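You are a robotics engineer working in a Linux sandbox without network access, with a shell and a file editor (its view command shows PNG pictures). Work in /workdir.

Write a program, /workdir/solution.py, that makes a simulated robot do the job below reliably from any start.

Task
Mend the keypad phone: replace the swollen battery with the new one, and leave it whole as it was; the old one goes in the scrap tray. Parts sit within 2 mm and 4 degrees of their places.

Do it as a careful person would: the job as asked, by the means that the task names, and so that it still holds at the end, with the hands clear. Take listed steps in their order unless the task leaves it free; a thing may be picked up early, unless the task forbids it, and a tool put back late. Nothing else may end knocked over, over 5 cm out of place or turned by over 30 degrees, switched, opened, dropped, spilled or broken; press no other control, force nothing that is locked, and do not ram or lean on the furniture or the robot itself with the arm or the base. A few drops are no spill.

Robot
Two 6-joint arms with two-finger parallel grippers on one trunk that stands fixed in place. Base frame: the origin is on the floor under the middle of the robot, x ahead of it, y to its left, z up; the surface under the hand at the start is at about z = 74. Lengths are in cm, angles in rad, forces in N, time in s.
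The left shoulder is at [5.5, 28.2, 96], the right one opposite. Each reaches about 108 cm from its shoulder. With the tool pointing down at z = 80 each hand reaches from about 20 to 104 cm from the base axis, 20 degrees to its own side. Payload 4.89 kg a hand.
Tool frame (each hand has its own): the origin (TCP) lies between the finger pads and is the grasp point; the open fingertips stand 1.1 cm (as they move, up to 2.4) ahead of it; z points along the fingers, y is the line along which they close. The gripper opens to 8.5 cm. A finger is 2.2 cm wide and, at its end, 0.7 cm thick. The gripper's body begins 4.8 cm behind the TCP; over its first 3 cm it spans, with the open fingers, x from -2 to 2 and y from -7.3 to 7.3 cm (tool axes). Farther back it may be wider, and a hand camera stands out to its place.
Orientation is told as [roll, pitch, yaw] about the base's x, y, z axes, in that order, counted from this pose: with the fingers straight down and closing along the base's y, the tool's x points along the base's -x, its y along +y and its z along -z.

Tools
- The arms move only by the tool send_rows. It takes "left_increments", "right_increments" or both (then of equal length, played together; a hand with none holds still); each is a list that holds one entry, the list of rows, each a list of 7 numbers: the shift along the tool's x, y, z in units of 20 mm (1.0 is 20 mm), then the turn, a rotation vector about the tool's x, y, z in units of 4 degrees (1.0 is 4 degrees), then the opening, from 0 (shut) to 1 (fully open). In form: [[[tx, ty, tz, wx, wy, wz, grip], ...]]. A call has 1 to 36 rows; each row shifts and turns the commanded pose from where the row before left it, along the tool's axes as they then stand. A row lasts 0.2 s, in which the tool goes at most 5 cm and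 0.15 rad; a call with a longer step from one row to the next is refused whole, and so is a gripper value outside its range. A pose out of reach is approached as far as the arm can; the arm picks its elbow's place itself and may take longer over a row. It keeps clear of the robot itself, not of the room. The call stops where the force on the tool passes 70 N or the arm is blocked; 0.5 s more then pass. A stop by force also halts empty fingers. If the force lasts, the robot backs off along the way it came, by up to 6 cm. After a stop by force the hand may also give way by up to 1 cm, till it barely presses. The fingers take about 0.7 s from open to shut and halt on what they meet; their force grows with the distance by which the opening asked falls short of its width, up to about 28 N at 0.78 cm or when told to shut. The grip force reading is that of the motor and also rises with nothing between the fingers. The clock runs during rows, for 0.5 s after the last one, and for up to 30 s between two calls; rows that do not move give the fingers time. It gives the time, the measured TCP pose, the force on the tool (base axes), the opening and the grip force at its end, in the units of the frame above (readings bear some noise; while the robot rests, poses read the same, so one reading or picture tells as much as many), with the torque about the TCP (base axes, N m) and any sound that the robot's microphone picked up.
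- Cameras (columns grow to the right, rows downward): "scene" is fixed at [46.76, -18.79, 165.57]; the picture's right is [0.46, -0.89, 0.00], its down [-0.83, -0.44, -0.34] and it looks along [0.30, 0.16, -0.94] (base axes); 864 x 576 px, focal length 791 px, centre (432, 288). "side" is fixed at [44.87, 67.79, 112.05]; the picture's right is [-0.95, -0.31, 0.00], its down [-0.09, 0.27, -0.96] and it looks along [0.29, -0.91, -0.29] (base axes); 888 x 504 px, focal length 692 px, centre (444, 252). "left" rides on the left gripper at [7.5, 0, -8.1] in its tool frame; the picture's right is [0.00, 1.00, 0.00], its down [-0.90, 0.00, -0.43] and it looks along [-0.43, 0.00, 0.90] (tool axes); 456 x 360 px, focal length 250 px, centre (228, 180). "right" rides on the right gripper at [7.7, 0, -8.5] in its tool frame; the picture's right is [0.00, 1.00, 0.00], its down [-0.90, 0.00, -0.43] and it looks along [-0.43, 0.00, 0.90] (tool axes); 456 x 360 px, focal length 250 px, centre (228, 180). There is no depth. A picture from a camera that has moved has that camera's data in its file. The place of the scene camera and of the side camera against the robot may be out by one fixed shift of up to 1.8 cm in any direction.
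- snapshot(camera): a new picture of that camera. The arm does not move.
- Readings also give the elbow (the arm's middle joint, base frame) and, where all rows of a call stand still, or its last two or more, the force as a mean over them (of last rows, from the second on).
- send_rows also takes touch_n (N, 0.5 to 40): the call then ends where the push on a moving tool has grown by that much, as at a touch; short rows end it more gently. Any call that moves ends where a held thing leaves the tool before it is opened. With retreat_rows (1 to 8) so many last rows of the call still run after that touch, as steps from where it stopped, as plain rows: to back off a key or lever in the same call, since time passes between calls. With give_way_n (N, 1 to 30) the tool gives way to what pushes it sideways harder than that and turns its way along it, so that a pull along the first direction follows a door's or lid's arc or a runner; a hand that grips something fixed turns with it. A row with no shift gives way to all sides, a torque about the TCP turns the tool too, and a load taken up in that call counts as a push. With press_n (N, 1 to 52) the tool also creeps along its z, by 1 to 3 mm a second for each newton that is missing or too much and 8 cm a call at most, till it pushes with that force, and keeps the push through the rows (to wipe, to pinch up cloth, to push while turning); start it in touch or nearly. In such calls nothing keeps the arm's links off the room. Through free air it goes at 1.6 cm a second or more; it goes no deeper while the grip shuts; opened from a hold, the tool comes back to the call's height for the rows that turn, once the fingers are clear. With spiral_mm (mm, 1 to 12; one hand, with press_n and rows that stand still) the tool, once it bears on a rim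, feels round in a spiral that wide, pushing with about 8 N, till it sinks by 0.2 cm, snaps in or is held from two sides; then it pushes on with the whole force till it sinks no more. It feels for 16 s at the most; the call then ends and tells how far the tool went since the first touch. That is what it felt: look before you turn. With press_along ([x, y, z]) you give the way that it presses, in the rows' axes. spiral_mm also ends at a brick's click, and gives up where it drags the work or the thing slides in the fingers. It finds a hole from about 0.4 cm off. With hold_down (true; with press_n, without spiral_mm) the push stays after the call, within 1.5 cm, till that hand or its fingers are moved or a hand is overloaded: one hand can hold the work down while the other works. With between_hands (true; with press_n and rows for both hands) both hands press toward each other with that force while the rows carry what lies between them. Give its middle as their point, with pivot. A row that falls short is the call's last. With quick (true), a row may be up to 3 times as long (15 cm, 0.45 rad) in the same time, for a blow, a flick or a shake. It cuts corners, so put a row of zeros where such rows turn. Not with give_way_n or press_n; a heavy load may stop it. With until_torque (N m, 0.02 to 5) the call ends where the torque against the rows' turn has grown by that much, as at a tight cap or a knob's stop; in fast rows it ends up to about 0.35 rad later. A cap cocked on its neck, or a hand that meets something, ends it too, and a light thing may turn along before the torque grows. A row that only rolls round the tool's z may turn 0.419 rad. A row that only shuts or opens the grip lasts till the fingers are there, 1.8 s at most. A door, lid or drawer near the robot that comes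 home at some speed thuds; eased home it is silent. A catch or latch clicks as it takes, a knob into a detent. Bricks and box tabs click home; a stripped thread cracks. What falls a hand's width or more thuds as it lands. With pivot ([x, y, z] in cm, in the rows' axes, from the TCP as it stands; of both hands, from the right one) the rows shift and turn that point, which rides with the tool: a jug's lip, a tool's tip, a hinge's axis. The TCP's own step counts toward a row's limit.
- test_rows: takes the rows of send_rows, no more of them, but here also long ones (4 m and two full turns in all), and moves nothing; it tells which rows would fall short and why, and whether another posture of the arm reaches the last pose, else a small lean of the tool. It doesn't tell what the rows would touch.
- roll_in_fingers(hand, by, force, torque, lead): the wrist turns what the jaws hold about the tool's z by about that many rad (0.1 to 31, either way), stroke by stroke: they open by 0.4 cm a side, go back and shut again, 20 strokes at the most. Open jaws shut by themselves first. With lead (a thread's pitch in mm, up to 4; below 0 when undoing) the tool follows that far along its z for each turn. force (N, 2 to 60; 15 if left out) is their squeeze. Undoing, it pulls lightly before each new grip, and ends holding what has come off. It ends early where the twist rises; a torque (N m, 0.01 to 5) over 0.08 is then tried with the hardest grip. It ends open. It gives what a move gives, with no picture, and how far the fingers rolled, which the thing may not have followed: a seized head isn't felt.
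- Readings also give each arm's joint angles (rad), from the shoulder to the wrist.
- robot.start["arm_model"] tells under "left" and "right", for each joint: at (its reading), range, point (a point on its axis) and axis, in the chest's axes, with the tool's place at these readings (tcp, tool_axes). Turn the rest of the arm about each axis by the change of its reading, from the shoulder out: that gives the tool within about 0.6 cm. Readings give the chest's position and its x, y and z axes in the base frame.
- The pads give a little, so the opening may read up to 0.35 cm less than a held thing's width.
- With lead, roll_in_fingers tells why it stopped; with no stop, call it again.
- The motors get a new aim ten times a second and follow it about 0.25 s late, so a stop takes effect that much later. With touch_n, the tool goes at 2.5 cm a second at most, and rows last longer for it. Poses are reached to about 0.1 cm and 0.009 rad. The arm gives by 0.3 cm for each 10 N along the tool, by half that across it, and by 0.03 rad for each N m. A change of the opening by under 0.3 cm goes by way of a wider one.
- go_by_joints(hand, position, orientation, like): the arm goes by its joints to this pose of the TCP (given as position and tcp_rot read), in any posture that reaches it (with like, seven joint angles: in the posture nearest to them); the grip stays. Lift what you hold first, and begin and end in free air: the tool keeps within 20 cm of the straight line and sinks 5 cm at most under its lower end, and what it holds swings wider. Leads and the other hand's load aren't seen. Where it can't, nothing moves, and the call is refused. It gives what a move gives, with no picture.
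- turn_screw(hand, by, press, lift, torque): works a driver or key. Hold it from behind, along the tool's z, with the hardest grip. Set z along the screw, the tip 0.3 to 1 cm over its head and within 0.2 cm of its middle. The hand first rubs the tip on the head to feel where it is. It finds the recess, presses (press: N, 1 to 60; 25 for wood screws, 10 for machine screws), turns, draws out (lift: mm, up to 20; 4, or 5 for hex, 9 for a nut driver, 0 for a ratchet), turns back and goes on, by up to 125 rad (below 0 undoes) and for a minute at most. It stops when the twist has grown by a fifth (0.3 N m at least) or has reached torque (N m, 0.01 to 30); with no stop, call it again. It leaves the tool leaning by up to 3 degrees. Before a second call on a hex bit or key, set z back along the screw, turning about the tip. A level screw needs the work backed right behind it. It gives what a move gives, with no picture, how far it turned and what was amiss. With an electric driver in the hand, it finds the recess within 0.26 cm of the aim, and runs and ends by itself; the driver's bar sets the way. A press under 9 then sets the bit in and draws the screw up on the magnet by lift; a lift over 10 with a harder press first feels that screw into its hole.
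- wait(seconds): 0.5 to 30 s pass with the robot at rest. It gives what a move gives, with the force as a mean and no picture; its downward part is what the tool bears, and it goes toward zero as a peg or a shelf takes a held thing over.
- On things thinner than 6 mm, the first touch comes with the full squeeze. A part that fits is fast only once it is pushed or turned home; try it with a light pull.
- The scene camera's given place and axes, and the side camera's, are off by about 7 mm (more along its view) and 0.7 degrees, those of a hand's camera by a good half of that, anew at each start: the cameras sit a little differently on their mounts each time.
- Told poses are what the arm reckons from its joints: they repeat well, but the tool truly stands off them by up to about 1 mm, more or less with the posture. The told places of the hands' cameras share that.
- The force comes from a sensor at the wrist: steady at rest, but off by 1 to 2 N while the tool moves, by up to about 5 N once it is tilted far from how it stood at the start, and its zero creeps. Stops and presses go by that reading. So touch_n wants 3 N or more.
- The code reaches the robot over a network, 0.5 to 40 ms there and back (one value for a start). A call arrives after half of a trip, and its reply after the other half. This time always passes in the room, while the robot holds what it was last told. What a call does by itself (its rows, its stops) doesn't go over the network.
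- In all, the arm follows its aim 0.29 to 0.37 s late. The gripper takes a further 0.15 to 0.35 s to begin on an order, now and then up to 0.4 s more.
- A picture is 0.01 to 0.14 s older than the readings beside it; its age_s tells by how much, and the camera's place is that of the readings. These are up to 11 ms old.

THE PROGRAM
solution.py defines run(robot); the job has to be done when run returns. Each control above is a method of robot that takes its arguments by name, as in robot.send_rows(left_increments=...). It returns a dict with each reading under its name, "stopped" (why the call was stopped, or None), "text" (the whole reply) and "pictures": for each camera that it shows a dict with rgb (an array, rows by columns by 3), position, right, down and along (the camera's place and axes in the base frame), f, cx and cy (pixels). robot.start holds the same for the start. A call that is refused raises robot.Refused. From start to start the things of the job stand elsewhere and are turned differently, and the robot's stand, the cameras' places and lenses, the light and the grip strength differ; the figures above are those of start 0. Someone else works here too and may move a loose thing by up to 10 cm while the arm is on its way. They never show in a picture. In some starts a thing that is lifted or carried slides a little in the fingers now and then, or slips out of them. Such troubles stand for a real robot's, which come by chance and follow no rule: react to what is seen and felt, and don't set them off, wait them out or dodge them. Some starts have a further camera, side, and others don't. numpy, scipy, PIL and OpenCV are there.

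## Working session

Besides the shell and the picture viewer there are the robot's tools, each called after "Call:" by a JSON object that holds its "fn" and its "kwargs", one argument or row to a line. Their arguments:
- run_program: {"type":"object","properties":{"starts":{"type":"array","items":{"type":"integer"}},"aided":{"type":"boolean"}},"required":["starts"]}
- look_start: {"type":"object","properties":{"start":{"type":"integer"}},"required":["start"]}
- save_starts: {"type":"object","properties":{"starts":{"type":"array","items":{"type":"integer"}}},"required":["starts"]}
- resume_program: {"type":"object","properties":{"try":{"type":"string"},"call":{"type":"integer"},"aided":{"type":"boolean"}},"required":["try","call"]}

Start 0 reads:
clock: 0.0
left_position: [67.1, 26.45, 101.67]
left_tcp_rot: [0.0, 0.0, 0.0]
left_force: [0.0, 0.0, 0.0]
left_ft_torque: [0.0, 0.0, 0.0]
left_grip_width: 8.53
left_grip_force: 0.0
left_joint angles: [0.035, 0.33, 0.0, 1.508, 1.838, 1.571, 0.035]
left_elbow: [19.78, 40.79, 136.21]
right_position: [68.22, -34.2, 107.14]
right_tcp_rot: [0.0, 0.0, 0.0]
right_force: [0.0, 0.0, 0.0]
right_ft_torque: [0.0, 0.0, 0.0]
right_grip_width: 8.53
right_grip_force: 0.0
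right_joint angles: [-0.091, 0.297, 0.0, 1.41, 1.707, 1.571, -0.089]
right_elbow: [18.38, -42.37, 136.61]
chest position: [-0.0, -0.02, 96.0]
chest axes: [[1.0, -0.0002, 0.0], [0.0002, 1.0, 0.0], [0.0, 0.0, 1.0]]
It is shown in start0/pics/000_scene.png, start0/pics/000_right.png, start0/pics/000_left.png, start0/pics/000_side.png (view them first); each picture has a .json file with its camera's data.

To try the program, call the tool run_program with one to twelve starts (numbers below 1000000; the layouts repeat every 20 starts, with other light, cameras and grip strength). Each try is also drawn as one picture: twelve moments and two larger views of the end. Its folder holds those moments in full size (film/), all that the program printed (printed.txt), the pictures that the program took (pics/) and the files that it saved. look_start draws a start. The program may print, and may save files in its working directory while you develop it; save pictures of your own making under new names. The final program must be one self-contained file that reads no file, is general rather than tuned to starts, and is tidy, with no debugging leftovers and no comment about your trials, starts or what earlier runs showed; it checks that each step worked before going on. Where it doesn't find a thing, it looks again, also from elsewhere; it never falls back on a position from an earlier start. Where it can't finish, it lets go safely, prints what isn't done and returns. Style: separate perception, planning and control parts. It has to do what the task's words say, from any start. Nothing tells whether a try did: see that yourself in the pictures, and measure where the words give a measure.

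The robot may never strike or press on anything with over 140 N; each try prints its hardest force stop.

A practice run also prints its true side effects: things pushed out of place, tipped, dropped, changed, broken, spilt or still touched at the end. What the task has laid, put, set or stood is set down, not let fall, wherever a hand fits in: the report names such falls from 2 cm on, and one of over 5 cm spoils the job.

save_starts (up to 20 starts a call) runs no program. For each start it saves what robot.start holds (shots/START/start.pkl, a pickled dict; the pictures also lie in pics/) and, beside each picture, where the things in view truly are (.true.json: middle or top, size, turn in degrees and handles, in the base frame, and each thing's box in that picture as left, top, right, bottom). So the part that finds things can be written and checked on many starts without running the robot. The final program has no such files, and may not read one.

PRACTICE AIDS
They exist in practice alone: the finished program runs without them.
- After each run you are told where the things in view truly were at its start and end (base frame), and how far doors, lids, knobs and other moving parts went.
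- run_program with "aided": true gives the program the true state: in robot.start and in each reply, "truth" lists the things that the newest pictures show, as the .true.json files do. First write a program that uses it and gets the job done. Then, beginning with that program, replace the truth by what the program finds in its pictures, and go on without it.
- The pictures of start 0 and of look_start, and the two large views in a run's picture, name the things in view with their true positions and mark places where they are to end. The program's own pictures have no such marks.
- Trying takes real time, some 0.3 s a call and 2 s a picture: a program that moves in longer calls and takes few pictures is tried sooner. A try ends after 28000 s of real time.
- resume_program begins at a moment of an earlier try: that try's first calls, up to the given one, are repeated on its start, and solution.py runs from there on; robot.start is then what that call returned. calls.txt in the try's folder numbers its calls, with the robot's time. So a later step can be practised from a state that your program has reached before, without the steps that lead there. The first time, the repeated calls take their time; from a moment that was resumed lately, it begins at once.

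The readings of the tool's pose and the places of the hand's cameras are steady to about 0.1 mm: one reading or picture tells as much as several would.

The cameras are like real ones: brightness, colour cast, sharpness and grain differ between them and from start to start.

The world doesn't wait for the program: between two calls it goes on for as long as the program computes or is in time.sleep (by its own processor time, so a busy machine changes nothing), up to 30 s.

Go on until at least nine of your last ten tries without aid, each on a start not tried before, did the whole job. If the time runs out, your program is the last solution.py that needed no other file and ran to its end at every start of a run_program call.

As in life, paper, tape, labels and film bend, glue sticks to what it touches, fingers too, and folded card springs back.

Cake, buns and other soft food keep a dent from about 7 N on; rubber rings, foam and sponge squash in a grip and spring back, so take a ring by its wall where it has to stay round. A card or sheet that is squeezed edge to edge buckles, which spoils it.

```bash
cd /workdir; ls -laR . | head -50; cat start0/pics/*.json; nproc; free -g; python3 -V
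```

```text
.:
total 16
drwxr-xr-x  4 agent agent 4096 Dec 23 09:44 .
drwxr-xr-x 22 root  root  4096 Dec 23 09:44 ..
drwxr-xr-x  2 agent agent 4096 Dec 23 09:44 pics
drwxr-xr-x  3 agent agent 4096 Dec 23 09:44 start0

./pics:
total 8
drwxr-xr-x 2 agent agent 4096 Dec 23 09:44 .
drwxr-xr-x 4 agent agent 4096 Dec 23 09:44 ..

./start0:
total 12
drwxr-xr-x 3 agent agent 4096 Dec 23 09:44 .
drwxr-xr-x 4 agent agent 4096 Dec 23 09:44 ..
drwxr-xr-x 2 agent agent 4096 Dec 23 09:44 pics

./start0/pics:
total 1928
drwxr-xr-x 2 agent agent   4096 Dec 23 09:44 .
drwxr-xr-x 3 agent agent   4096 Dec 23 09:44 ..
-rw-r--r-- 1 agent agent    191 Jan  1  1970 000_left.json
-rw-r--r-- 1 agent agent 273617 Jan  1  1970 000_left.png
-rw-r--r-- 1 agent agent    191 Jan  1  1970 000_right.json
-rw-r--r-- 1 agent agent 249358 Jan  1  1970 000_right.png
-rw-r--r-- 1 agent agent    197 Jan  1  1970 000_scene.json
-rw-r--r-- 1 agent agent 764942 Jan  1  1970 000_scene.png
-rw-r--r-- 1 agent agent    197 Jan  1  1970 000_side.json
-rw-r--r-- 1 agent agent 658358 Jan  1  1970 000_side.png
{"position": [59.6, 26.58, 109.82], "right": [-0.0005, 1.0, 0.0006], "down": [0.9027, 0.0002, 0.4303], "along": [0.4303, 0.0008, -0.9027], "f": 250.1, "cx": 228.0, "cy": 180.0, "age_s": 0.12}{"position": [60.5, -34.18, 115.7], "right": [0.0006, 1.0, -0.0], "down": [0.9028, -0.0005, 0.4301], "along": [0.4301, -0.0003, -0.9028], "f": 250.1, "cx": 228.0, "cy": 180.0, "age_s": 0.118}{"position": [46.76, -18.79, 165.57], "right": [0.4649, -0.8854, 0.0], "down": [-0.8325, -0.4371, -0.3404], "along": [0.3014, 0.1582, -0.9403], "f": 791.3, "cx": 432.0, "cy": 288.0, "age_s": 0.095}{"position": [44.87, 67.79, 112.05], "right": [-0.9518, -0.3068, 0.0], "down": [-0.0884, 0.2742, -0.9576], "along": [0.2938, -0.9114, -0.2881],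 "f": 692.4, "cx": 444.0, "cy": 252.0, "age_s": 0.122}2
               total        used        free      shared  buff/cache   available
Mem:               3           0           3           0           0           3
Swap:              0           0           0
Python 3.13.15
```

View /workdir/start0/pics/000_scene.png

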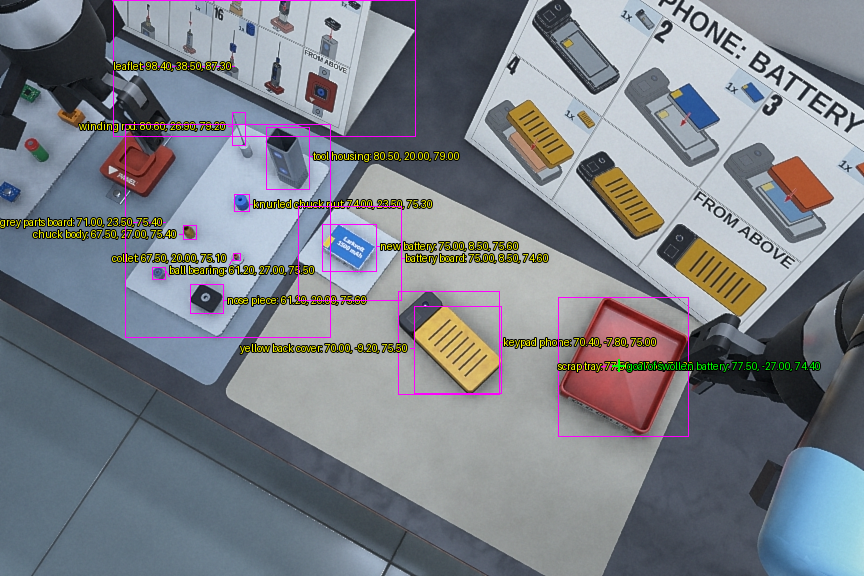

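View /workdir/start0/pics/000_right.png

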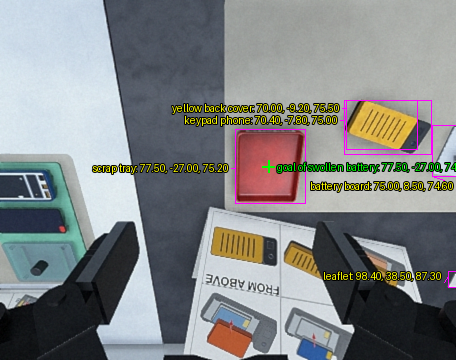

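View /workdir/start0/pics/000_left.png

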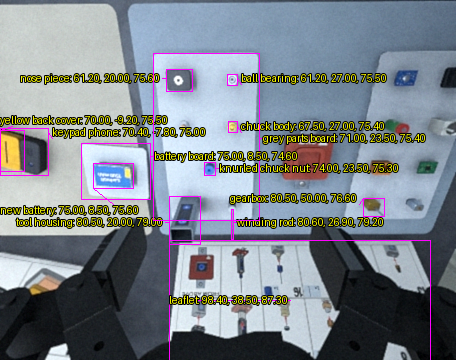

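View /workdir/start0/pics/000_side.png

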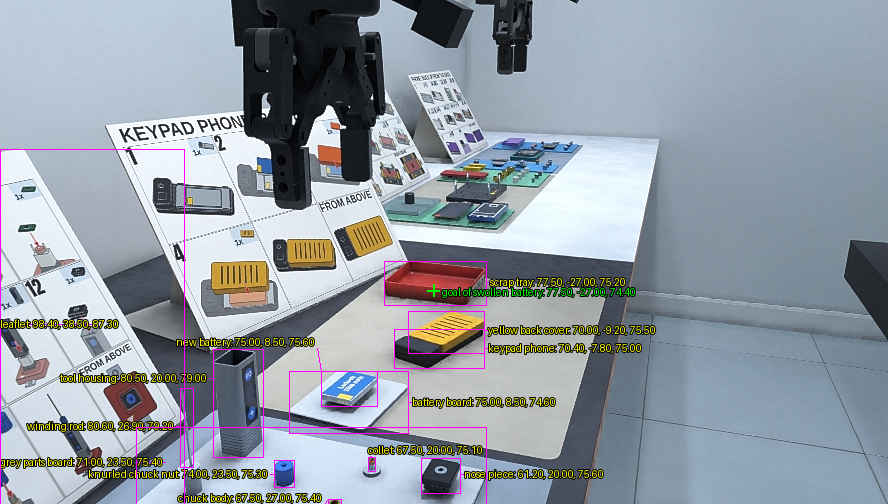

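Call:
{"fn": "save_starts", "kwargs": {
  "starts": [0,1,2,3,4,5,6,7,8,9,10,11,12,13,14,15,16,17,18,19]
}}

```text
shots/0: start.pkl, pics/000_scene.true.json, pics/000_right.true.json, pics/000_left.true.json, pics/000_side.true.json
shots/1: start.pkl, pics/000_scene.true.json, pics/000_right.true.json, pics/000_left.true.json, pics/000_side.true.json
shots/2: start.pkl, pics/000_scene.true.json, pics/000_right.true.json, pics/000_left.true.json, pics/000_side.true.json
shots/3: start.pkl, pics/000_scene.true.json, pics/000_right.true.json, pics/000_left.true.json, pics/000_side.true.json
shots/4: start.pkl, pics/000_scene.true.json, pics/000_right.true.json, pics/000_left.true.json, pics/000_side.true.json
shots/5: start.pkl, pics/000_scene.true.json, pics/000_right.true.json, pics/000_left.true.json, pics/000_side.true.json
shots/6: start.pkl, pics/000_scene.true.json, pics/000_right.true.json, pics/000_left.true.json, pics/000_side.true.json
shots/7: start.pkl, pics/000_scene.true.json, pics/000_right.true.json, pics/000_left.true.json, pics/000_side.true.json
shots/8: start.pkl, pics/000_scene.true.json, pics/000_right.true.json, pics/000_left.true.json, pics/000_side.true.json
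shots/9: start.pkl, pics/000_scene.true.json, pics/000_right.true.json, pics/000_left.true.json, pics/000_side.true.json
shots/10: start.pkl, pics/000_scene.true.json, pics/000_right.true.json, pics/000_left.true.json, pics/000_side.true.json
shots/11: start.pkl, pics/000_scene.true.json, pics/000_right.true.json, pics/000_left.true.json, pics/000_side.true.json
shots/12: start.pkl, pics/000_scene.true.json, pics/000_right.true.json, pics/000_left.true.json, pics/000_side.true.json
shots/13: start.pkl, pics/000_scene.true.json, pics/000_right.true.json, pics/000_left.true.json, pics/000_side.true.json
shots/14: start.pkl, pics/000_scene.true.json, pics/000_right.true.json, pics/000_left.true.json, pics/000_side.true.json
shots/15: start.pkl, pics/000_scene.true.json, pics/000_right.true.json, pics/000_left.true.json, pics/000_side.true.json
shots/16: start.pkl, pics/000_scene.true.json, pics/000_right.true.json, pics/000_left.true.json, pics/000_side.true.json
shots/17: start.pkl, pics/000_scene.true.json, pics/000_right.true.json, pics/000_left.true.json, pics/000_side.true.json
shots/18: start.pkl, pics/000_scene.true.json, pics/000_right.true.json, pics/000_left.true.json, pics/000_side.true.json
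shots/19: start.pkl, pics/000_scene.true.json, pics/000_right.true.json, pics/000_left.true.json, pics/000_side.true.json
```

```bash
cd /workdir; ls shots/0 shots/0/pics; cat shots/0/pics/000_scene.true.json; python3 -c "
import pickle
s=pickle.load(open('shots/0/start.pkl','rb'))
for k,v in s.items():
    if k=='pictures':
        for c,p in v.items(): print(c,{a:(b if a!='rgb' else b.shape) for a,b in p.items()})
    else: print(k,v)
"; pip list 2>/dev/null
```

```text
shots/0:
pics
start.pkl

shots/0/pics:
000_left.json
000_left.png
000_left.true.json
000_right.json
000_right.png
000_right.true.json
000_scene.json
000_scene.png
000_scene.true.json
000_side.json
000_side.png
000_side.true.json
{"time_s": 0.0, "things": [{"name": "keypad phone", "centre": [70.4, -7.8, 75.0], "size": [12.4, 5.4, 2.1], "yaw": -107.0, "tilt": 0, "foot_top_z": [74.0, 76.1], "box": [398, 291, 499, 394]}, {"name": "new battery", "centre": [75.0, 8.5, 75.6], "size": [5.6, 3.6, 0.6], "yaw": -95.0, "tilt": 0, "foot_top_z": [75.3, 75.9], "box": [322, 224, 376, 271]}, {"name": "yellow back cover", "centre": [70.0, -9.2, 75.5], "size": [9.6, 5.4, 1.0], "yaw": -107.0, "tilt": 0, "foot_top_z": [75.0, 76.1], "box": [414, 306, 501, 393]}, {"name": "scrap", "top": [77.5, -27.0, 74.4], "size": [10.4, 12.4], "yaw": -90.0}, {"name": "winding rod", "centre": [80.6, 26.9, 79.2], "size": [0.2, 0.2, 9.4], "yaw": -90.0, "tilt": 1, "foot_top_z": [74.5, 83.9], "box": [232, 112, 245, 145]}, {"name": "chuck body", "centre": [67.5, 27.0, 75.4], "size": [1.3, 1.3, 1.9], "yaw": -90.0, "tilt": 0, "foot_top_z": [74.5, 76.4], "box": [183, 225, 196, 239]}, {"name": "ball bearing", "centre": [61.2, 27.0, 75.5], "size": [1.3, 1.3, 0.5], "yaw": -90.0, "tilt": 0, "foot_top_z": [75.3, 75.8], "box": [152, 267, 165, 279]}, {"name":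 "tool housing", "centre": [80.5, 20.0, 79.0], "size": [3.2, 2.6, 9.0], "yaw": -90.0, "tilt": 0, "foot_top_z": [74.5, 83.5], "box": [266, 127, 309, 189]}, {"name": "collet", "centre": [67.5, 20.0, 75.1], "size": [0.6, 0.6, 1.3], "yaw": -90.0, "tilt": 0, "foot_top_z": [74.5, 75.8], "box": [233, 253, 240, 260]}, {"name": "knurled chuck nut", "centre": [74.0, 23.5, 75.3], "size": [1.6, 1.6, 1.6], "yaw": -90.0, "tilt": 0, "foot_top_z": [74.5, 76.1], "box": [234, 194, 249, 211]}, {"name": "nose piece", "centre": [61.2, 20.0, 75.6], "size": [3.2, 2.6, 1.1], "yaw": -90.0, "tilt": 0, "foot_top_z": [75.0, 76.1], "box": [190, 284, 223, 313]}, {"name": "grey parts board", "centre": [71.0, 23.5, 75.4], "size": [14.0, 26.0, 2.9], "yaw": -90.0, "tilt": 0, "foot_top_z": [74.0, 76.9], "box": [125, 124, 330, 337]}, {"name": "battery board", "centre": [75.0, 8.5, 74.6], "size": [10.0, 9.0, 1.3], "yaw": -95.0, "tilt": 0, "foot_top_z": [74.0, 75.3], "box": [298, 206, 401, 300]}, {"name": "scrap tray", "centre": [77.5, -27.0, 75.2], "size": [11.0, 13.0, 2.4], "yaw": -90.0, "tilt": 0, "foot_top_z": [74.0, 76.4], "box": [558, 297, 688, 436]}, {"name": "gearbox", "centre": [80.5, 50.0, 76.6], "size": [1.9, 1.5, 4.3], "yaw": -90.0, "tilt": 0, "foot_top_z": [74.5, 78.8]}, {"name": "leaflet", "centre": [98.4, 38.5, 87.3], "size": [42.0, 19.3, 26.5], "yaw": -90.0, "tilt": 0, "foot_top_z": [74.0, 100.5], "box": [113, 0, 415, 136]}]}stopped None
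text clock: 0.0
left_position: [67.1, 26.45, 101.67]
left_tcp_rot: [0.0, 0.0, 0.0]
left_force: [0.0, 0.0, 0.0]
left_ft_torque: [0.0, 0.0, 0.0]
left_grip_width: 8.53
left_grip_force: 0.0
left_joint angles: [0.035, 0.33, 0.0, 1.508, 1.838, 1.571, 0.035]
left_elbow: [19.78, 40.79, 136.21]
right_position: [68.22, -34.2, 107.14]
right_tcp_rot: [0.0, 0.0, 0.0]
right_force: [0.0, 0.0, 0.0]
right_ft_torque: [0.0, 0.0, 0.0]
right_grip_width: 8.53
right_grip_force: 0.0
right_joint angles: [-0.091, 0.297, 0.0, 1.41, 1.707, 1.571, -0.089]
right_elbow: [18.38, -42.37, 136.61]
chest position: [-0.0, -0.02, 96.0]
chest axes: [[1.0, -0.0002, 0.0], [0.0002, 1.0, 0.0], [0.0, 0.0, 1.0]]
clock 0.0
left_position [67.1, 26.45, 101.67]
left_tcp_rot [0.0, 0.0, 0.0]
left_force [0.0, 0.0, 0.0]
left_ft_torque [0.0, 0.0, 0.0]
left_grip_width 8.53
left_grip_force 0.0
left_joint angles [0.035, 0.33, 0.0, 1.508, 1.838, 1.571, 0.035]
left_elbow [19.78, 40.79, 136.21]
right_position [68.22, -34.2, 107.14]
right_tcp_rot [0.0, 0.0, 0.0]
right_force [0.0, 0.0, 0.0]
right_ft_torque [0.0, 0.0, 0.0]
right_grip_width 8.53
right_grip_force 0.0
right_joint angles [-0.091, 0.297, 0.0, 1.41, 1.707, 1.571, -0.089]
right_elbow [18.38, -42.37, 136.61]
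chest position [-0.0, -0.02, 96.0]
chest axes [[1.0, -0.0002, 0.0], [0.0002, 1.0, 0.0], [0.0, 0.0, 1.0]]
scene {'position': array([ 46.76, -18.79, 165.57]), 'right': array([ 0.4649, -0.8854,  0.    ]), 'down': array([-0.8325, -0.4371, -0.3404]), 'along': array([ 0.3014,  0.1582, -0.9403]), 'f': 791.3, 'cx': 432.0, 'cy': 288.0, 'age_s': 0.095, 'rgb': (576, 864, 3)}
right {'position': array([ 60.5 , -34.18, 115.7 ]), 'right': array([ 6.e-04,  1.e+00, -0.e+00]), 'down': array([ 9.028e-01, -5.000e-04,  4.301e-01]), 'along': array([ 4.301e-01, -3.000e-04, -9.028e-01]), 'f': 250.1, 'cx': 228.0, 'cy': 180.0, 'age_s': 0.118, 'rgb': (360, 456, 3)}
left {'position': array([ 59.6 ,  26.58, 109.82]), 'right': array([-5.e-04,  1.e+00,  6.e-04]), 'down': array([9.027e-01, 2.000e-04, 4.303e-01]), 'along': array([ 4.303e-01,  8.000e-04, -9.027e-01]), 'f': 250.1, 'cx': 228.0, 'cy': 180.0, 'age_s': 0.12, 'rgb': (360, 456, 3)}
side {'position': array([ 44.87,  67.79, 112.05]), 'right': array([-0.9518, -0.3068,  0.    ]), 'down': array([-0.0884,  0.2742, -0.9576]), 'along': array([ 0.2938, -0.9114, -0.2881]), 'f': 692.4, 'cx': 444.0, 'cy': 252.0, 'age_s': 0.122, 'rgb': (504, 888, 3)}
arm_model {'left': {'at': [0.03438, 0.33004, 0.0, 1.50727, 1.83748, 1.57062, 0.03508], 'range': [[-2.96706, 2.96706], [-1.65806, 1.95477], [0.0, 0.0], [0.03491, 2.86234], [-1.15192, 4.76475], [-2.96706, 2.96706], [-3.05433, 3.05433]], 'point': [[6.0, 42.0, 0.0], [5.53, 28.21, 0.0], [5.53, 28.21, 0.0], [19.74, 40.83, 40.21], [57.54, 39.53, 29.88], [57.1, 26.83, 29.88], [67.1, 26.49, 19.88]], 'axis': [[0.0, 0.0, -1.0], [0.0344, 0.9994, 0.0], [0.0, 0.0, 0.0], [0.0344, 0.9994, 0.0], [-0.0344, -0.9994, 0.0], [0.9994, -0.0344, 0.0001], [-0.0001, 0.0001, 1.0]], 'slides': [False, False, False, False, False, False, False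], 'tcp': [67.1, 26.49, 5.68], 'tool_axes': [[-1.0, -0.0006, -0.0001], [-0.0006, 1.0, -0.0001], [0.0001, -0.0001, -1.0]]}, 'right': {'at': [-0.09041, 0.29688, 0.0, 1.40953, 1.70623, 1.57149, -0.08971], 'range': [[-2.96706, 2.96706], [-1.65806, 1.95477], [0.0, 0.0], [0.03491, 2.86234], [-1.15192, 4.76475], [-2.96706, 2.96706], [-3.05433, 3.05433]], 'point': [[6.0, -42.0, 0.0], [7.25, -28.26, 0.0], [7.25, -28.26, 0.0], [18.44, -42.42, 40.64], [57.13, -45.93, 35.35], [58.27, -33.28, 35.35], [68.23, -34.19, 25.35]], 'axis': [[0.0, 0.0, 1.0], [0.0902, 0.9959, 0.0], [0.0, 0.0, 0.0], [0.0902, 0.9959, 0.0], [-0.0902, -0.9959, 0.0], [-0.9959, 0.0902, 0.0001], [-0.0001, -0.0007, -1.0]], 'slides': [False, False, False, False, False, False, False], 'tcp': [68.23, -34.2, 11.14], 'tool_axes': [[-1.0, 0.0007, 0.0001], [0.0007, 1.0, -0.0007], [-0.0001, -0.0007, -1.0]]}}
```

```bash
cd /workdir; mkdir -p view; python3 -c "
import pickle, json, glob, numpy as np
from PIL import Image
for i in range(20):
    s=pickle.load(open(f'shots/{i}/start.pkl','rb'))
    th={}
    for f in glob.glob(f'shots/{i}/pics/*.true.json'):
        for t in json.load(open(f))['things']: th[t['name']]=t
    print(i, list(s['pictures']), s['left_position'], s['right_position'], s['chest position'], np.round(s['pictures']['scene']['position']))
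    for n,t in th.items():
        if any(k in n for k in ['phone','batter','cover','scrap','shield','plate']): print('    ',n,t.get('centre',t.get('top')),t['size'],t['yaw'],t.get('foot_top_z'))
ims=[pickle.load(open(f'shots/{i}/start.pkl','rb'))['pictures']['scene']['rgb'] for i in range(20)]
for k in range(5):
    a=np.vstack([np.hstack(ims[4*k:4*k+2]),np.hstack(ims[4*k+2:4*k+4])])
    Image.fromarray(a).save(f'view/scenes{k}.png')
"
```

```text
0 ['scene', 'right', 'left', 'side'] [67.1, 26.45, 101.67] [68.22, -34.2, 107.14] [-0.0, -0.02, 96.0] [ 47. -19. 166.]
     keypad phone [70.4, -7.8, 75.0] [12.4, 5.4, 2.1] -107.0 [74.0, 76.1]
     new battery [75.0, 8.5, 75.6] [5.6, 3.6, 0.6] -95.0 [75.3, 75.9]
     yellow back cover [70.0, -9.2, 75.5] [9.6, 5.4, 1.0] -107.0 [75.0, 76.1]
     scrap [77.5, -27.0, 74.4] [10.4, 12.4] -90.0 None
     battery board [75.0, 8.5, 74.6] [10.0, 9.0, 1.3] -95.0 [74.0, 75.3]
     scrap tray [77.5, -27.0, 75.2] [11.0, 13.0, 2.4] -90.0 [74.0, 76.4]
1 ['scene', 'right', 'left', 'side'] [59.1, 19.03, 99.74] [50.8, -23.55, 108.47] [-0.0, 0.0, 96.01] [ 57.   0. 169.]
     keypad phone [64.8, -8.1, 75.0] [12.4, 5.4, 2.1] -67.0 [74.0, 76.1]
     new battery [63.9, 8.8, 75.6] [5.6, 3.6, 0.6] -108.0 [75.3, 75.9]
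     yellow back cover [65.4, -9.4, 75.5] [9.6, 5.4, 1.0] -67.0 [75.0, 76.1]
     scrap [72.5, -22.0, 74.4] [10.4, 12.4] -90.0 None
     battery board [63.9, 8.8, 74.6] [10.0, 9.0, 1.3] -108.0 [74.0, 75.3]
     scrap tray [72.5, -22.0, 75.2] [11.0, 13.0, 2.4] -90.0 [74.0, 76.4]
2 ['scene', 'right', 'left', 'side'] [62.81, 30.44, 99.49] [54.1, -14.65, 104.24] [0.0, -0.01, 95.99] [ 53.   5. 168.]
     keypad phone [73.6, 3.0, 75.0] [12.4, 5.4, 2.1] -120.0 [74.0, 76.1]
     new battery [77.2, 19.8, 75.6] [5.6, 3.6, 0.6] -119.0 [75.3, 75.9]
     yellow back cover [72.9, 1.8, 75.5] [9.6, 5.4, 1.0] -120.0 [75.0, 76.1]
     scrap [77.5, -12.0, 74.4] [10.4, 12.4] -90.0 None
     battery board [77.2, 19.8, 74.6] [10.0, 9.0, 1.3] -119.0 [74.0, 75.3]
     scrap tray [77.5, -12.0, 75.2] [11.0, 13.0, 2.4] -90.0 [74.0, 76.4]
3 ['scene', 'right', 'left', 'side'] [53.11, 17.92, 103.29] [51.76, -30.25, 105.89] [0.02, 0.01, 96.01] [ 45. -18. 163.]
     keypad phone [68.8, -3.9, 75.0] [12.4, 5.4, 2.1] -117.0 [74.0, 76.1]
     new battery [62.9, 10.6, 75.6] [5.6, 3.6, 0.6] -71.0 [75.3, 75.9]
     yellow back cover [68.1, -5.1, 75.5] [9.6, 5.4, 1.0] -117.0 [75.0, 76.1]
     scrap [72.5, -22.0, 74.4] [10.4, 12.4] -90.0 None
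     battery board [62.9, 10.6, 74.6] [10.0, 9.0, 1.3] -71.0 [74.0, 75.3]
     scrap tray [72.5, -22.0, 75.2] [11.0, 13.0, 2.4] -90.0 [74.0, 76.4]
4 ['scene', 'right', 'left', 'side'] [57.41, 19.89, 105.36] [64.93, -34.0, 99.03] [-0.02, 0.01, 95.99] [ 38.  -3. 199.]
     keypad phone [79.9, -10.8, 75.0] [12.4, 5.4, 2.1] -79.0 [74.0, 76.1]
     new battery [74.3, 3.4, 75.6] [5.6, 3.6, 0.6] -104.0 [75.3, 75.9]
     yellow back cover [80.2, -12.2, 75.5] [9.6, 5.4, 1.0] -79.0 [75.0, 76.1]
     scrap [77.5, -27.0, 74.4] [10.4, 12.4] -90.0 None
     scrap tray [77.5, -27.0, 75.2] [11.0, 13.0, 2.4] -90.0 [74.0, 76.4]
     battery board [74.3, 3.4, 74.6] [10.0, 9.0, 1.3] -104.0 [74.0, 75.3]
5 ['scene', 'right', 'left', 'side'] [56.77, 22.4, 101.84] [68.09, -34.17, 99.82] [-0.01, -0.01, 96.0] [ 53. -12. 165.]
     keypad phone [72.4, -5.6, 75.0] [12.4, 5.4, 2.1] -81.0 [74.0, 76.1]
     new battery [78.5, 9.7, 75.6] [5.6, 3.6, 0.6] -97.0 [75.3, 75.9]
     yellow back cover [72.6, -7.0, 75.5] [9.6, 5.4, 1.0] -81.0 [75.0, 76.1]
     scrap [77.5, -22.0, 74.4] [10.4, 12.4] -90.0 None
     scrap tray [77.5, -22.0, 75.2] [11.0, 13.0, 2.4] -90.0 [74.0, 76.4]
     battery board [78.5, 9.7, 74.6] [10.0, 9.0, 1.3] -97.0 [74.0, 75.3]
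     cleaned phone frame [81.0, -67.3, 75.7] [13.6, 6.0, 0.8] -90.0 [75.3, 76.1]
6 ['scene', 'right', 'left', 'side'] [52.41, 19.92, 106.55] [57.53, -25.72, 103.35] [-0.01, -0.0, 95.99] [ 29.  -8. 162.]
     keypad phone [63.0, -2.6, 75.0] [12.4, 5.4, 2.1] -145.0 [74.0, 76.1]
     new battery [50.6, 15.1, 75.6] [5.6, 3.6, 0.6] -127.0 [75.3, 75.9]
     yellow back cover [61.9, -3.4, 75.5] [9.6, 5.4, 1.0] -145.0 [75.0, 76.1]
     scrap [62.5, -17.0, 74.4] [10.4, 12.4] -90.0 None
     scrap tray [62.5, -17.0, 75.2] [11.0, 13.0, 2.4] -90.0 [74.0, 76.4]
     battery board [50.6, 15.1, 74.6] [10.0, 9.0, 1.3] -127.0 [74.0, 75.3]
7 ['scene', 'right', 'left', 'side'] [55.02, 30.26, 103.78] [54.48, -24.78, 107.01] [-0.0, -0.01, 96.01] [ 55.  -3. 168.]
     keypad phone [71.2, 5.6, 75.0] [12.4, 5.4, 2.1] -113.0 [74.0, 76.1]
     new battery [73.0, 20.4, 75.6] [5.6, 3.6, 0.6] -108.0 [75.3, 75.9]
     yellow back cover [70.7, 4.3, 75.5] [9.6, 5.4, 1.0] -113.0 [75.0, 76.1]
     scrap [77.5, -12.0, 74.4] [10.4, 12.4] -90.0 None
     battery board [73.0, 20.4, 74.6] [10.0, 9.0, 1.3] -108.0 [74.0, 75.3]
     scrap tray [77.5, -12.0, 75.2] [11.0, 13.0, 2.4] -90.0 [74.0, 76.4]
8 ['scene', 'right', 'left', 'side'] [67.68, 41.04, 104.29] [54.91, -11.26, 104.26] [0.0, -0.0, 96.01] [ 54.  39. 164.]
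     keypad phone [70.9, 12.1, 75.0] [12.4, 5.4, 2.1] -62.0 [74.0, 76.1]
     new battery [65.3, 27.0, 75.6] [5.6, 3.6, 0.6] -71.0 [75.3, 75.9]
     yellow back cover [71.6, 10.9, 75.5] [9.6, 5.4, 1.0] -62.0 [75.0, 76.1]
     scrap [72.5, -7.0, 74.4] [10.4, 12.4] -90.0 None
     battery board [65.3, 27.0, 74.6] [10.0, 9.0, 1.3] -71.0 [74.0, 75.3]
     scrap tray [72.5, -7.0, 75.2] [11.0, 13.0, 2.4] -90.0 [74.0, 76.4]
9 ['scene', 'right', 'left', 'side'] [60.62, 39.68, 104.41] [67.69, -15.77, 99.2] [0.0, -0.0, 96.01] [ 47.   4. 165.]
     keypad phone [65.0, 14.1, 75.0] [12.4, 5.4, 2.1] -88.0 [74.0, 76.1]
     new battery [78.3, 23.5, 75.6] [5.6, 3.6, 0.6] -103.0 [75.3, 75.9]
     yellow back cover [65.1, 12.7, 75.5] [9.6, 5.4, 1.0] -88.0 [75.0, 76.1]
     scrap [79.2, 4.1, 74.4] [10.4, 12.4] 74.0 None
     scrap tray [79.2, 4.1, 75.2] [11.0, 13.0, 2.4] 74.0 [74.0, 76.4]
     battery board [78.3, 23.5, 74.6] [10.0, 9.0, 1.3] -103.0 [74.0, 75.3]
10 ['scene', 'right', 'left', 'side'] [60.48, 18.82, 102.73] [67.77, -41.52, 100.68] [-0.0, -0.01, 96.01] [ 33. -10. 165.]
     keypad phone [62.4, -9.4, 75.0] [12.4, 5.4, 2.1] -110.0 [74.0, 76.1]
     new battery [56.5, 7.7, 75.6] [5.6, 3.6, 0.6] -101.0 [75.3, 75.9]
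     yellow back cover [61.9, -10.7, 75.5] [9.6, 5.4, 1.0] -110.0 [75.0, 76.1]
     scrap [62.5, -27.0, 74.4] [10.4, 12.4] -90.0 None
     scrap tray [62.5, -27.0, 75.2] [11.0, 13.0, 2.4] -90.0 [74.0, 76.4]
     battery board [56.5, 7.7, 74.6] [10.0, 9.0, 1.3] -101.0 [74.0, 75.3]
11 ['scene', 'right', 'left', 'side'] [57.12, 33.85, 101.59] [53.26, -17.55, 98.94] [0.0, -0.01, 96.0] [ 39.  10. 165.]
     keypad phone [59.4, 13.0, 75.0] [12.4, 5.4, 2.1] -78.0 [74.0, 76.1]
     new battery [72.8, 23.9, 75.6] [5.6, 3.6, 0.6] -78.0 [75.3, 75.9]
     yellow back cover [59.7, 11.6, 75.5] [9.6, 5.4, 1.0] -78.0 [75.0, 76.1]
     scrap [67.5, -7.0, 74.4] [10.4, 12.4] -90.0 None
     scrap tray [67.5, -7.0, 75.2] [11.0, 13.0, 2.4] -90.0 [74.0, 76.4]
     battery board [72.8, 23.9, 74.6] [10.0, 9.0, 1.3] -78.0 [74.0, 75.3]
12 ['scene', 'right', 'left', 'side'] [54.62, 12.69, 107.56] [65.0, -26.79, 106.02] [-0.02, 0.0, 96.01] [ 43. -13. 165.]
     keypad phone [72.6, -8.6, 75.0] [12.4, 5.4, 2.1] -101.0 [74.0, 76.1]
     new battery [60.9, 11.1, 75.6] [5.6, 3.6, 0.6] -118.0 [75.3, 75.9]
     yellow back cover [72.3, -10.0, 75.5] [9.6, 5.4, 1.0] -101.0 [75.0, 76.1]
     scrap [60.7, -8.2, 74.4] [10.4, 12.4] -179.0 None
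     battery board [60.9, 11.1, 74.6] [10.0, 9.0, 1.3] -118.0 [74.0, 75.3]
     scrap tray [60.7, -8.2, 75.2] [11.0, 13.0, 2.4] -179.0 [74.0, 76.4]
13 ['scene', 'right', 'left', 'side'] [59.9, 29.32, 103.8] [69.11, -28.24, 105.36] [0.0, -0.01, 95.99] [ 39.   7. 166.]
     keypad phone [76.0, -0.6, 75.0] [12.4, 5.4, 2.1] -98.0 [74.0, 76.1]
     new battery [65.1, 16.3, 75.6] [5.6, 3.6, 0.6] -117.0 [75.3, 75.9]
     yellow back cover [75.8, -1.9, 75.5] [9.6, 5.4, 1.0] -98.0 [75.0, 76.1]
     scrap [77.5, -17.0, 74.4] [10.4, 12.4] -90.0 None
     battery board [65.1, 16.3, 74.6] [10.0, 9.0, 1.3] -117.0 [74.0, 75.3]
     scrap tray [77.5, -17.0, 75.2] [11.0, 13.0, 2.4] -90.0 [74.0, 76.4]
14 ['scene', 'right', 'left', 'side'] [67.96, 34.97, 106.23] [58.15, -16.31, 105.77] [0.01, 0.01, 96.0] [ 36.  12. 163.]
     keypad phone [77.4, 2.9, 75.0] [12.4, 5.4, 2.1] -126.0 [74.0, 76.1]
     new battery [69.5, 20.7, 75.6] [5.6, 3.6, 0.6] -103.0 [75.3, 75.9]
     yellow back cover [76.5, 1.7, 75.5] [9.6, 5.4, 1.0] -126.0 [75.0, 76.1]
     scrap [77.5, -12.0, 74.4] [10.4, 12.4] -90.0 None
     battery board [69.5, 20.7, 74.6] [10.0, 9.0, 1.3] -103.0 [74.0, 75.3]
     scrap tray [77.5, -12.0, 75.2] [11.0, 13.0, 2.4] -90.0 [74.0, 76.4]
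15 ['scene', 'right', 'left', 'side'] [67.53, 13.58, 99.05] [62.68, -32.77, 107.72] [0.0, -0.01, 95.99] [ 28. -13. 160.]
     keypad phone [58.2, -9.8, 75.0] [12.4, 5.4, 2.1] -159.0 [74.0, 76.1]
     new battery [63.6, 9.1, 75.6] [5.6, 3.6, 0.6] -122.0 [75.3, 75.9]
     yellow back cover [56.9, -10.3, 75.5] [9.6, 5.4, 1.0] -159.0 [75.0, 76.1]
     scrap [62.5, -22.0, 74.4] [10.4, 12.4] -90.0 None
     battery board [63.6, 9.1, 74.6] [10.0, 9.0, 1.3] -122.0 [74.0, 75.3]
     scrap tray [62.5, -22.0, 75.2] [11.0, 13.0, 2.4] -90.0 [74.0, 76.4]
16 ['scene', 'right', 'left', 'side'] [69.65, 26.02, 99.49] [53.17, -17.73, 107.04] [-0.0, -0.01, 95.99] [ 43.   5. 165.]
     keypad phone [66.4, 3.3, 75.0] [12.4, 5.4, 2.1] -104.0 [74.0, 76.1]
     new battery [78.6, 12.5, 75.6] [5.6, 3.6, 0.6] -58.0 [75.3, 75.9]
     yellow back cover [66.0, 2.0, 75.5] [9.6, 5.4, 1.0] -104.0 [75.0, 76.1]
     scrap [77.5, -22.0, 74.4] [10.4, 12.4] -90.0 None
     battery board [78.6, 12.5, 74.6] [10.0, 9.0, 1.3] -58.0 [74.0, 75.3]
     scrap tray [77.5, -22.0, 75.2] [11.0, 13.0, 2.4] -90.0 [74.0, 76.4]
17 ['scene', 'right', 'left', 'side'] [53.81, 39.35, 102.82] [61.97, -17.45, 103.45] [0.01, 0.01, 95.99] [ 33.  18. 176.]
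     keypad phone [47.5, 14.7, 75.0] [12.4, 5.4, 2.1] -91.0 [74.0, 76.1]
     new battery [61.1, 14.9, 75.6] [5.6, 3.6, 0.6] -119.0 [75.3, 75.9]
     yellow back cover [47.4, 13.3, 75.5] [9.6, 5.4, 1.0] -91.0 [75.0, 76.1]
     scrap [62.5, -17.0, 74.4] [10.4, 12.4] -90.0 None
     scrap tray [62.5, -17.0, 75.2] [11.0, 13.0, 2.4] -90.0 [74.0, 76.4]
18 ['scene', 'right', 'left', 'side'] [67.81, 32.72, 102.01] [58.41, -17.96, 101.28] [0.01, 0.01, 96.01] [ 56.  18. 172.]
     keypad phone [67.7, 1.6, 75.0] [12.4, 5.4, 2.1] -109.0 [74.0, 76.1]
     new battery [64.9, 16.6, 75.6] [5.6, 3.6, 0.6] -92.0 [75.3, 75.9]
     yellow back cover [67.2, 0.2, 75.5] [9.6, 5.4, 1.0] -109.0 [75.0, 76.1]
     scrap [72.5, -17.0, 74.4] [10.4, 12.4] -90.0 None
     scrap tray [72.5, -17.0, 75.2] [11.0, 13.0, 2.4] -90.0 [74.0, 76.4]
     battery board [64.9, 16.6, 74.6] [10.0, 9.0, 1.3] -92.0 [74.0, 75.3]
19 ['scene', 'right', 'left', 'side'] [60.49, 12.5, 98.76] [65.7, -37.6, 106.6] [0.02, -0.0, 96.0] [ 35. -15. 166.]
     keypad phone [65.7, -10.3, 75.0] [12.4, 5.4, 2.1] -141.0 [74.0, 76.1]
     new battery [59.1, 5.2, 75.6] [5.6, 3.6, 0.6] -119.0 [75.3, 75.9]
     yellow back cover [64.6, -11.2, 75.5] [9.6, 5.4, 1.0] -141.0 [75.0, 76.1]
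     scrap [67.5, -27.0, 74.4] [10.4, 12.4] -90.0 None
     battery board [59.1, 5.2, 74.6] [10.0, 9.0, 1.3] -119.0 [74.0, 75.3]
     scrap tray [67.5, -27.0, 75.2] [11.0, 13.0, 2.4] -90.0 [74.0, 76.4]
```

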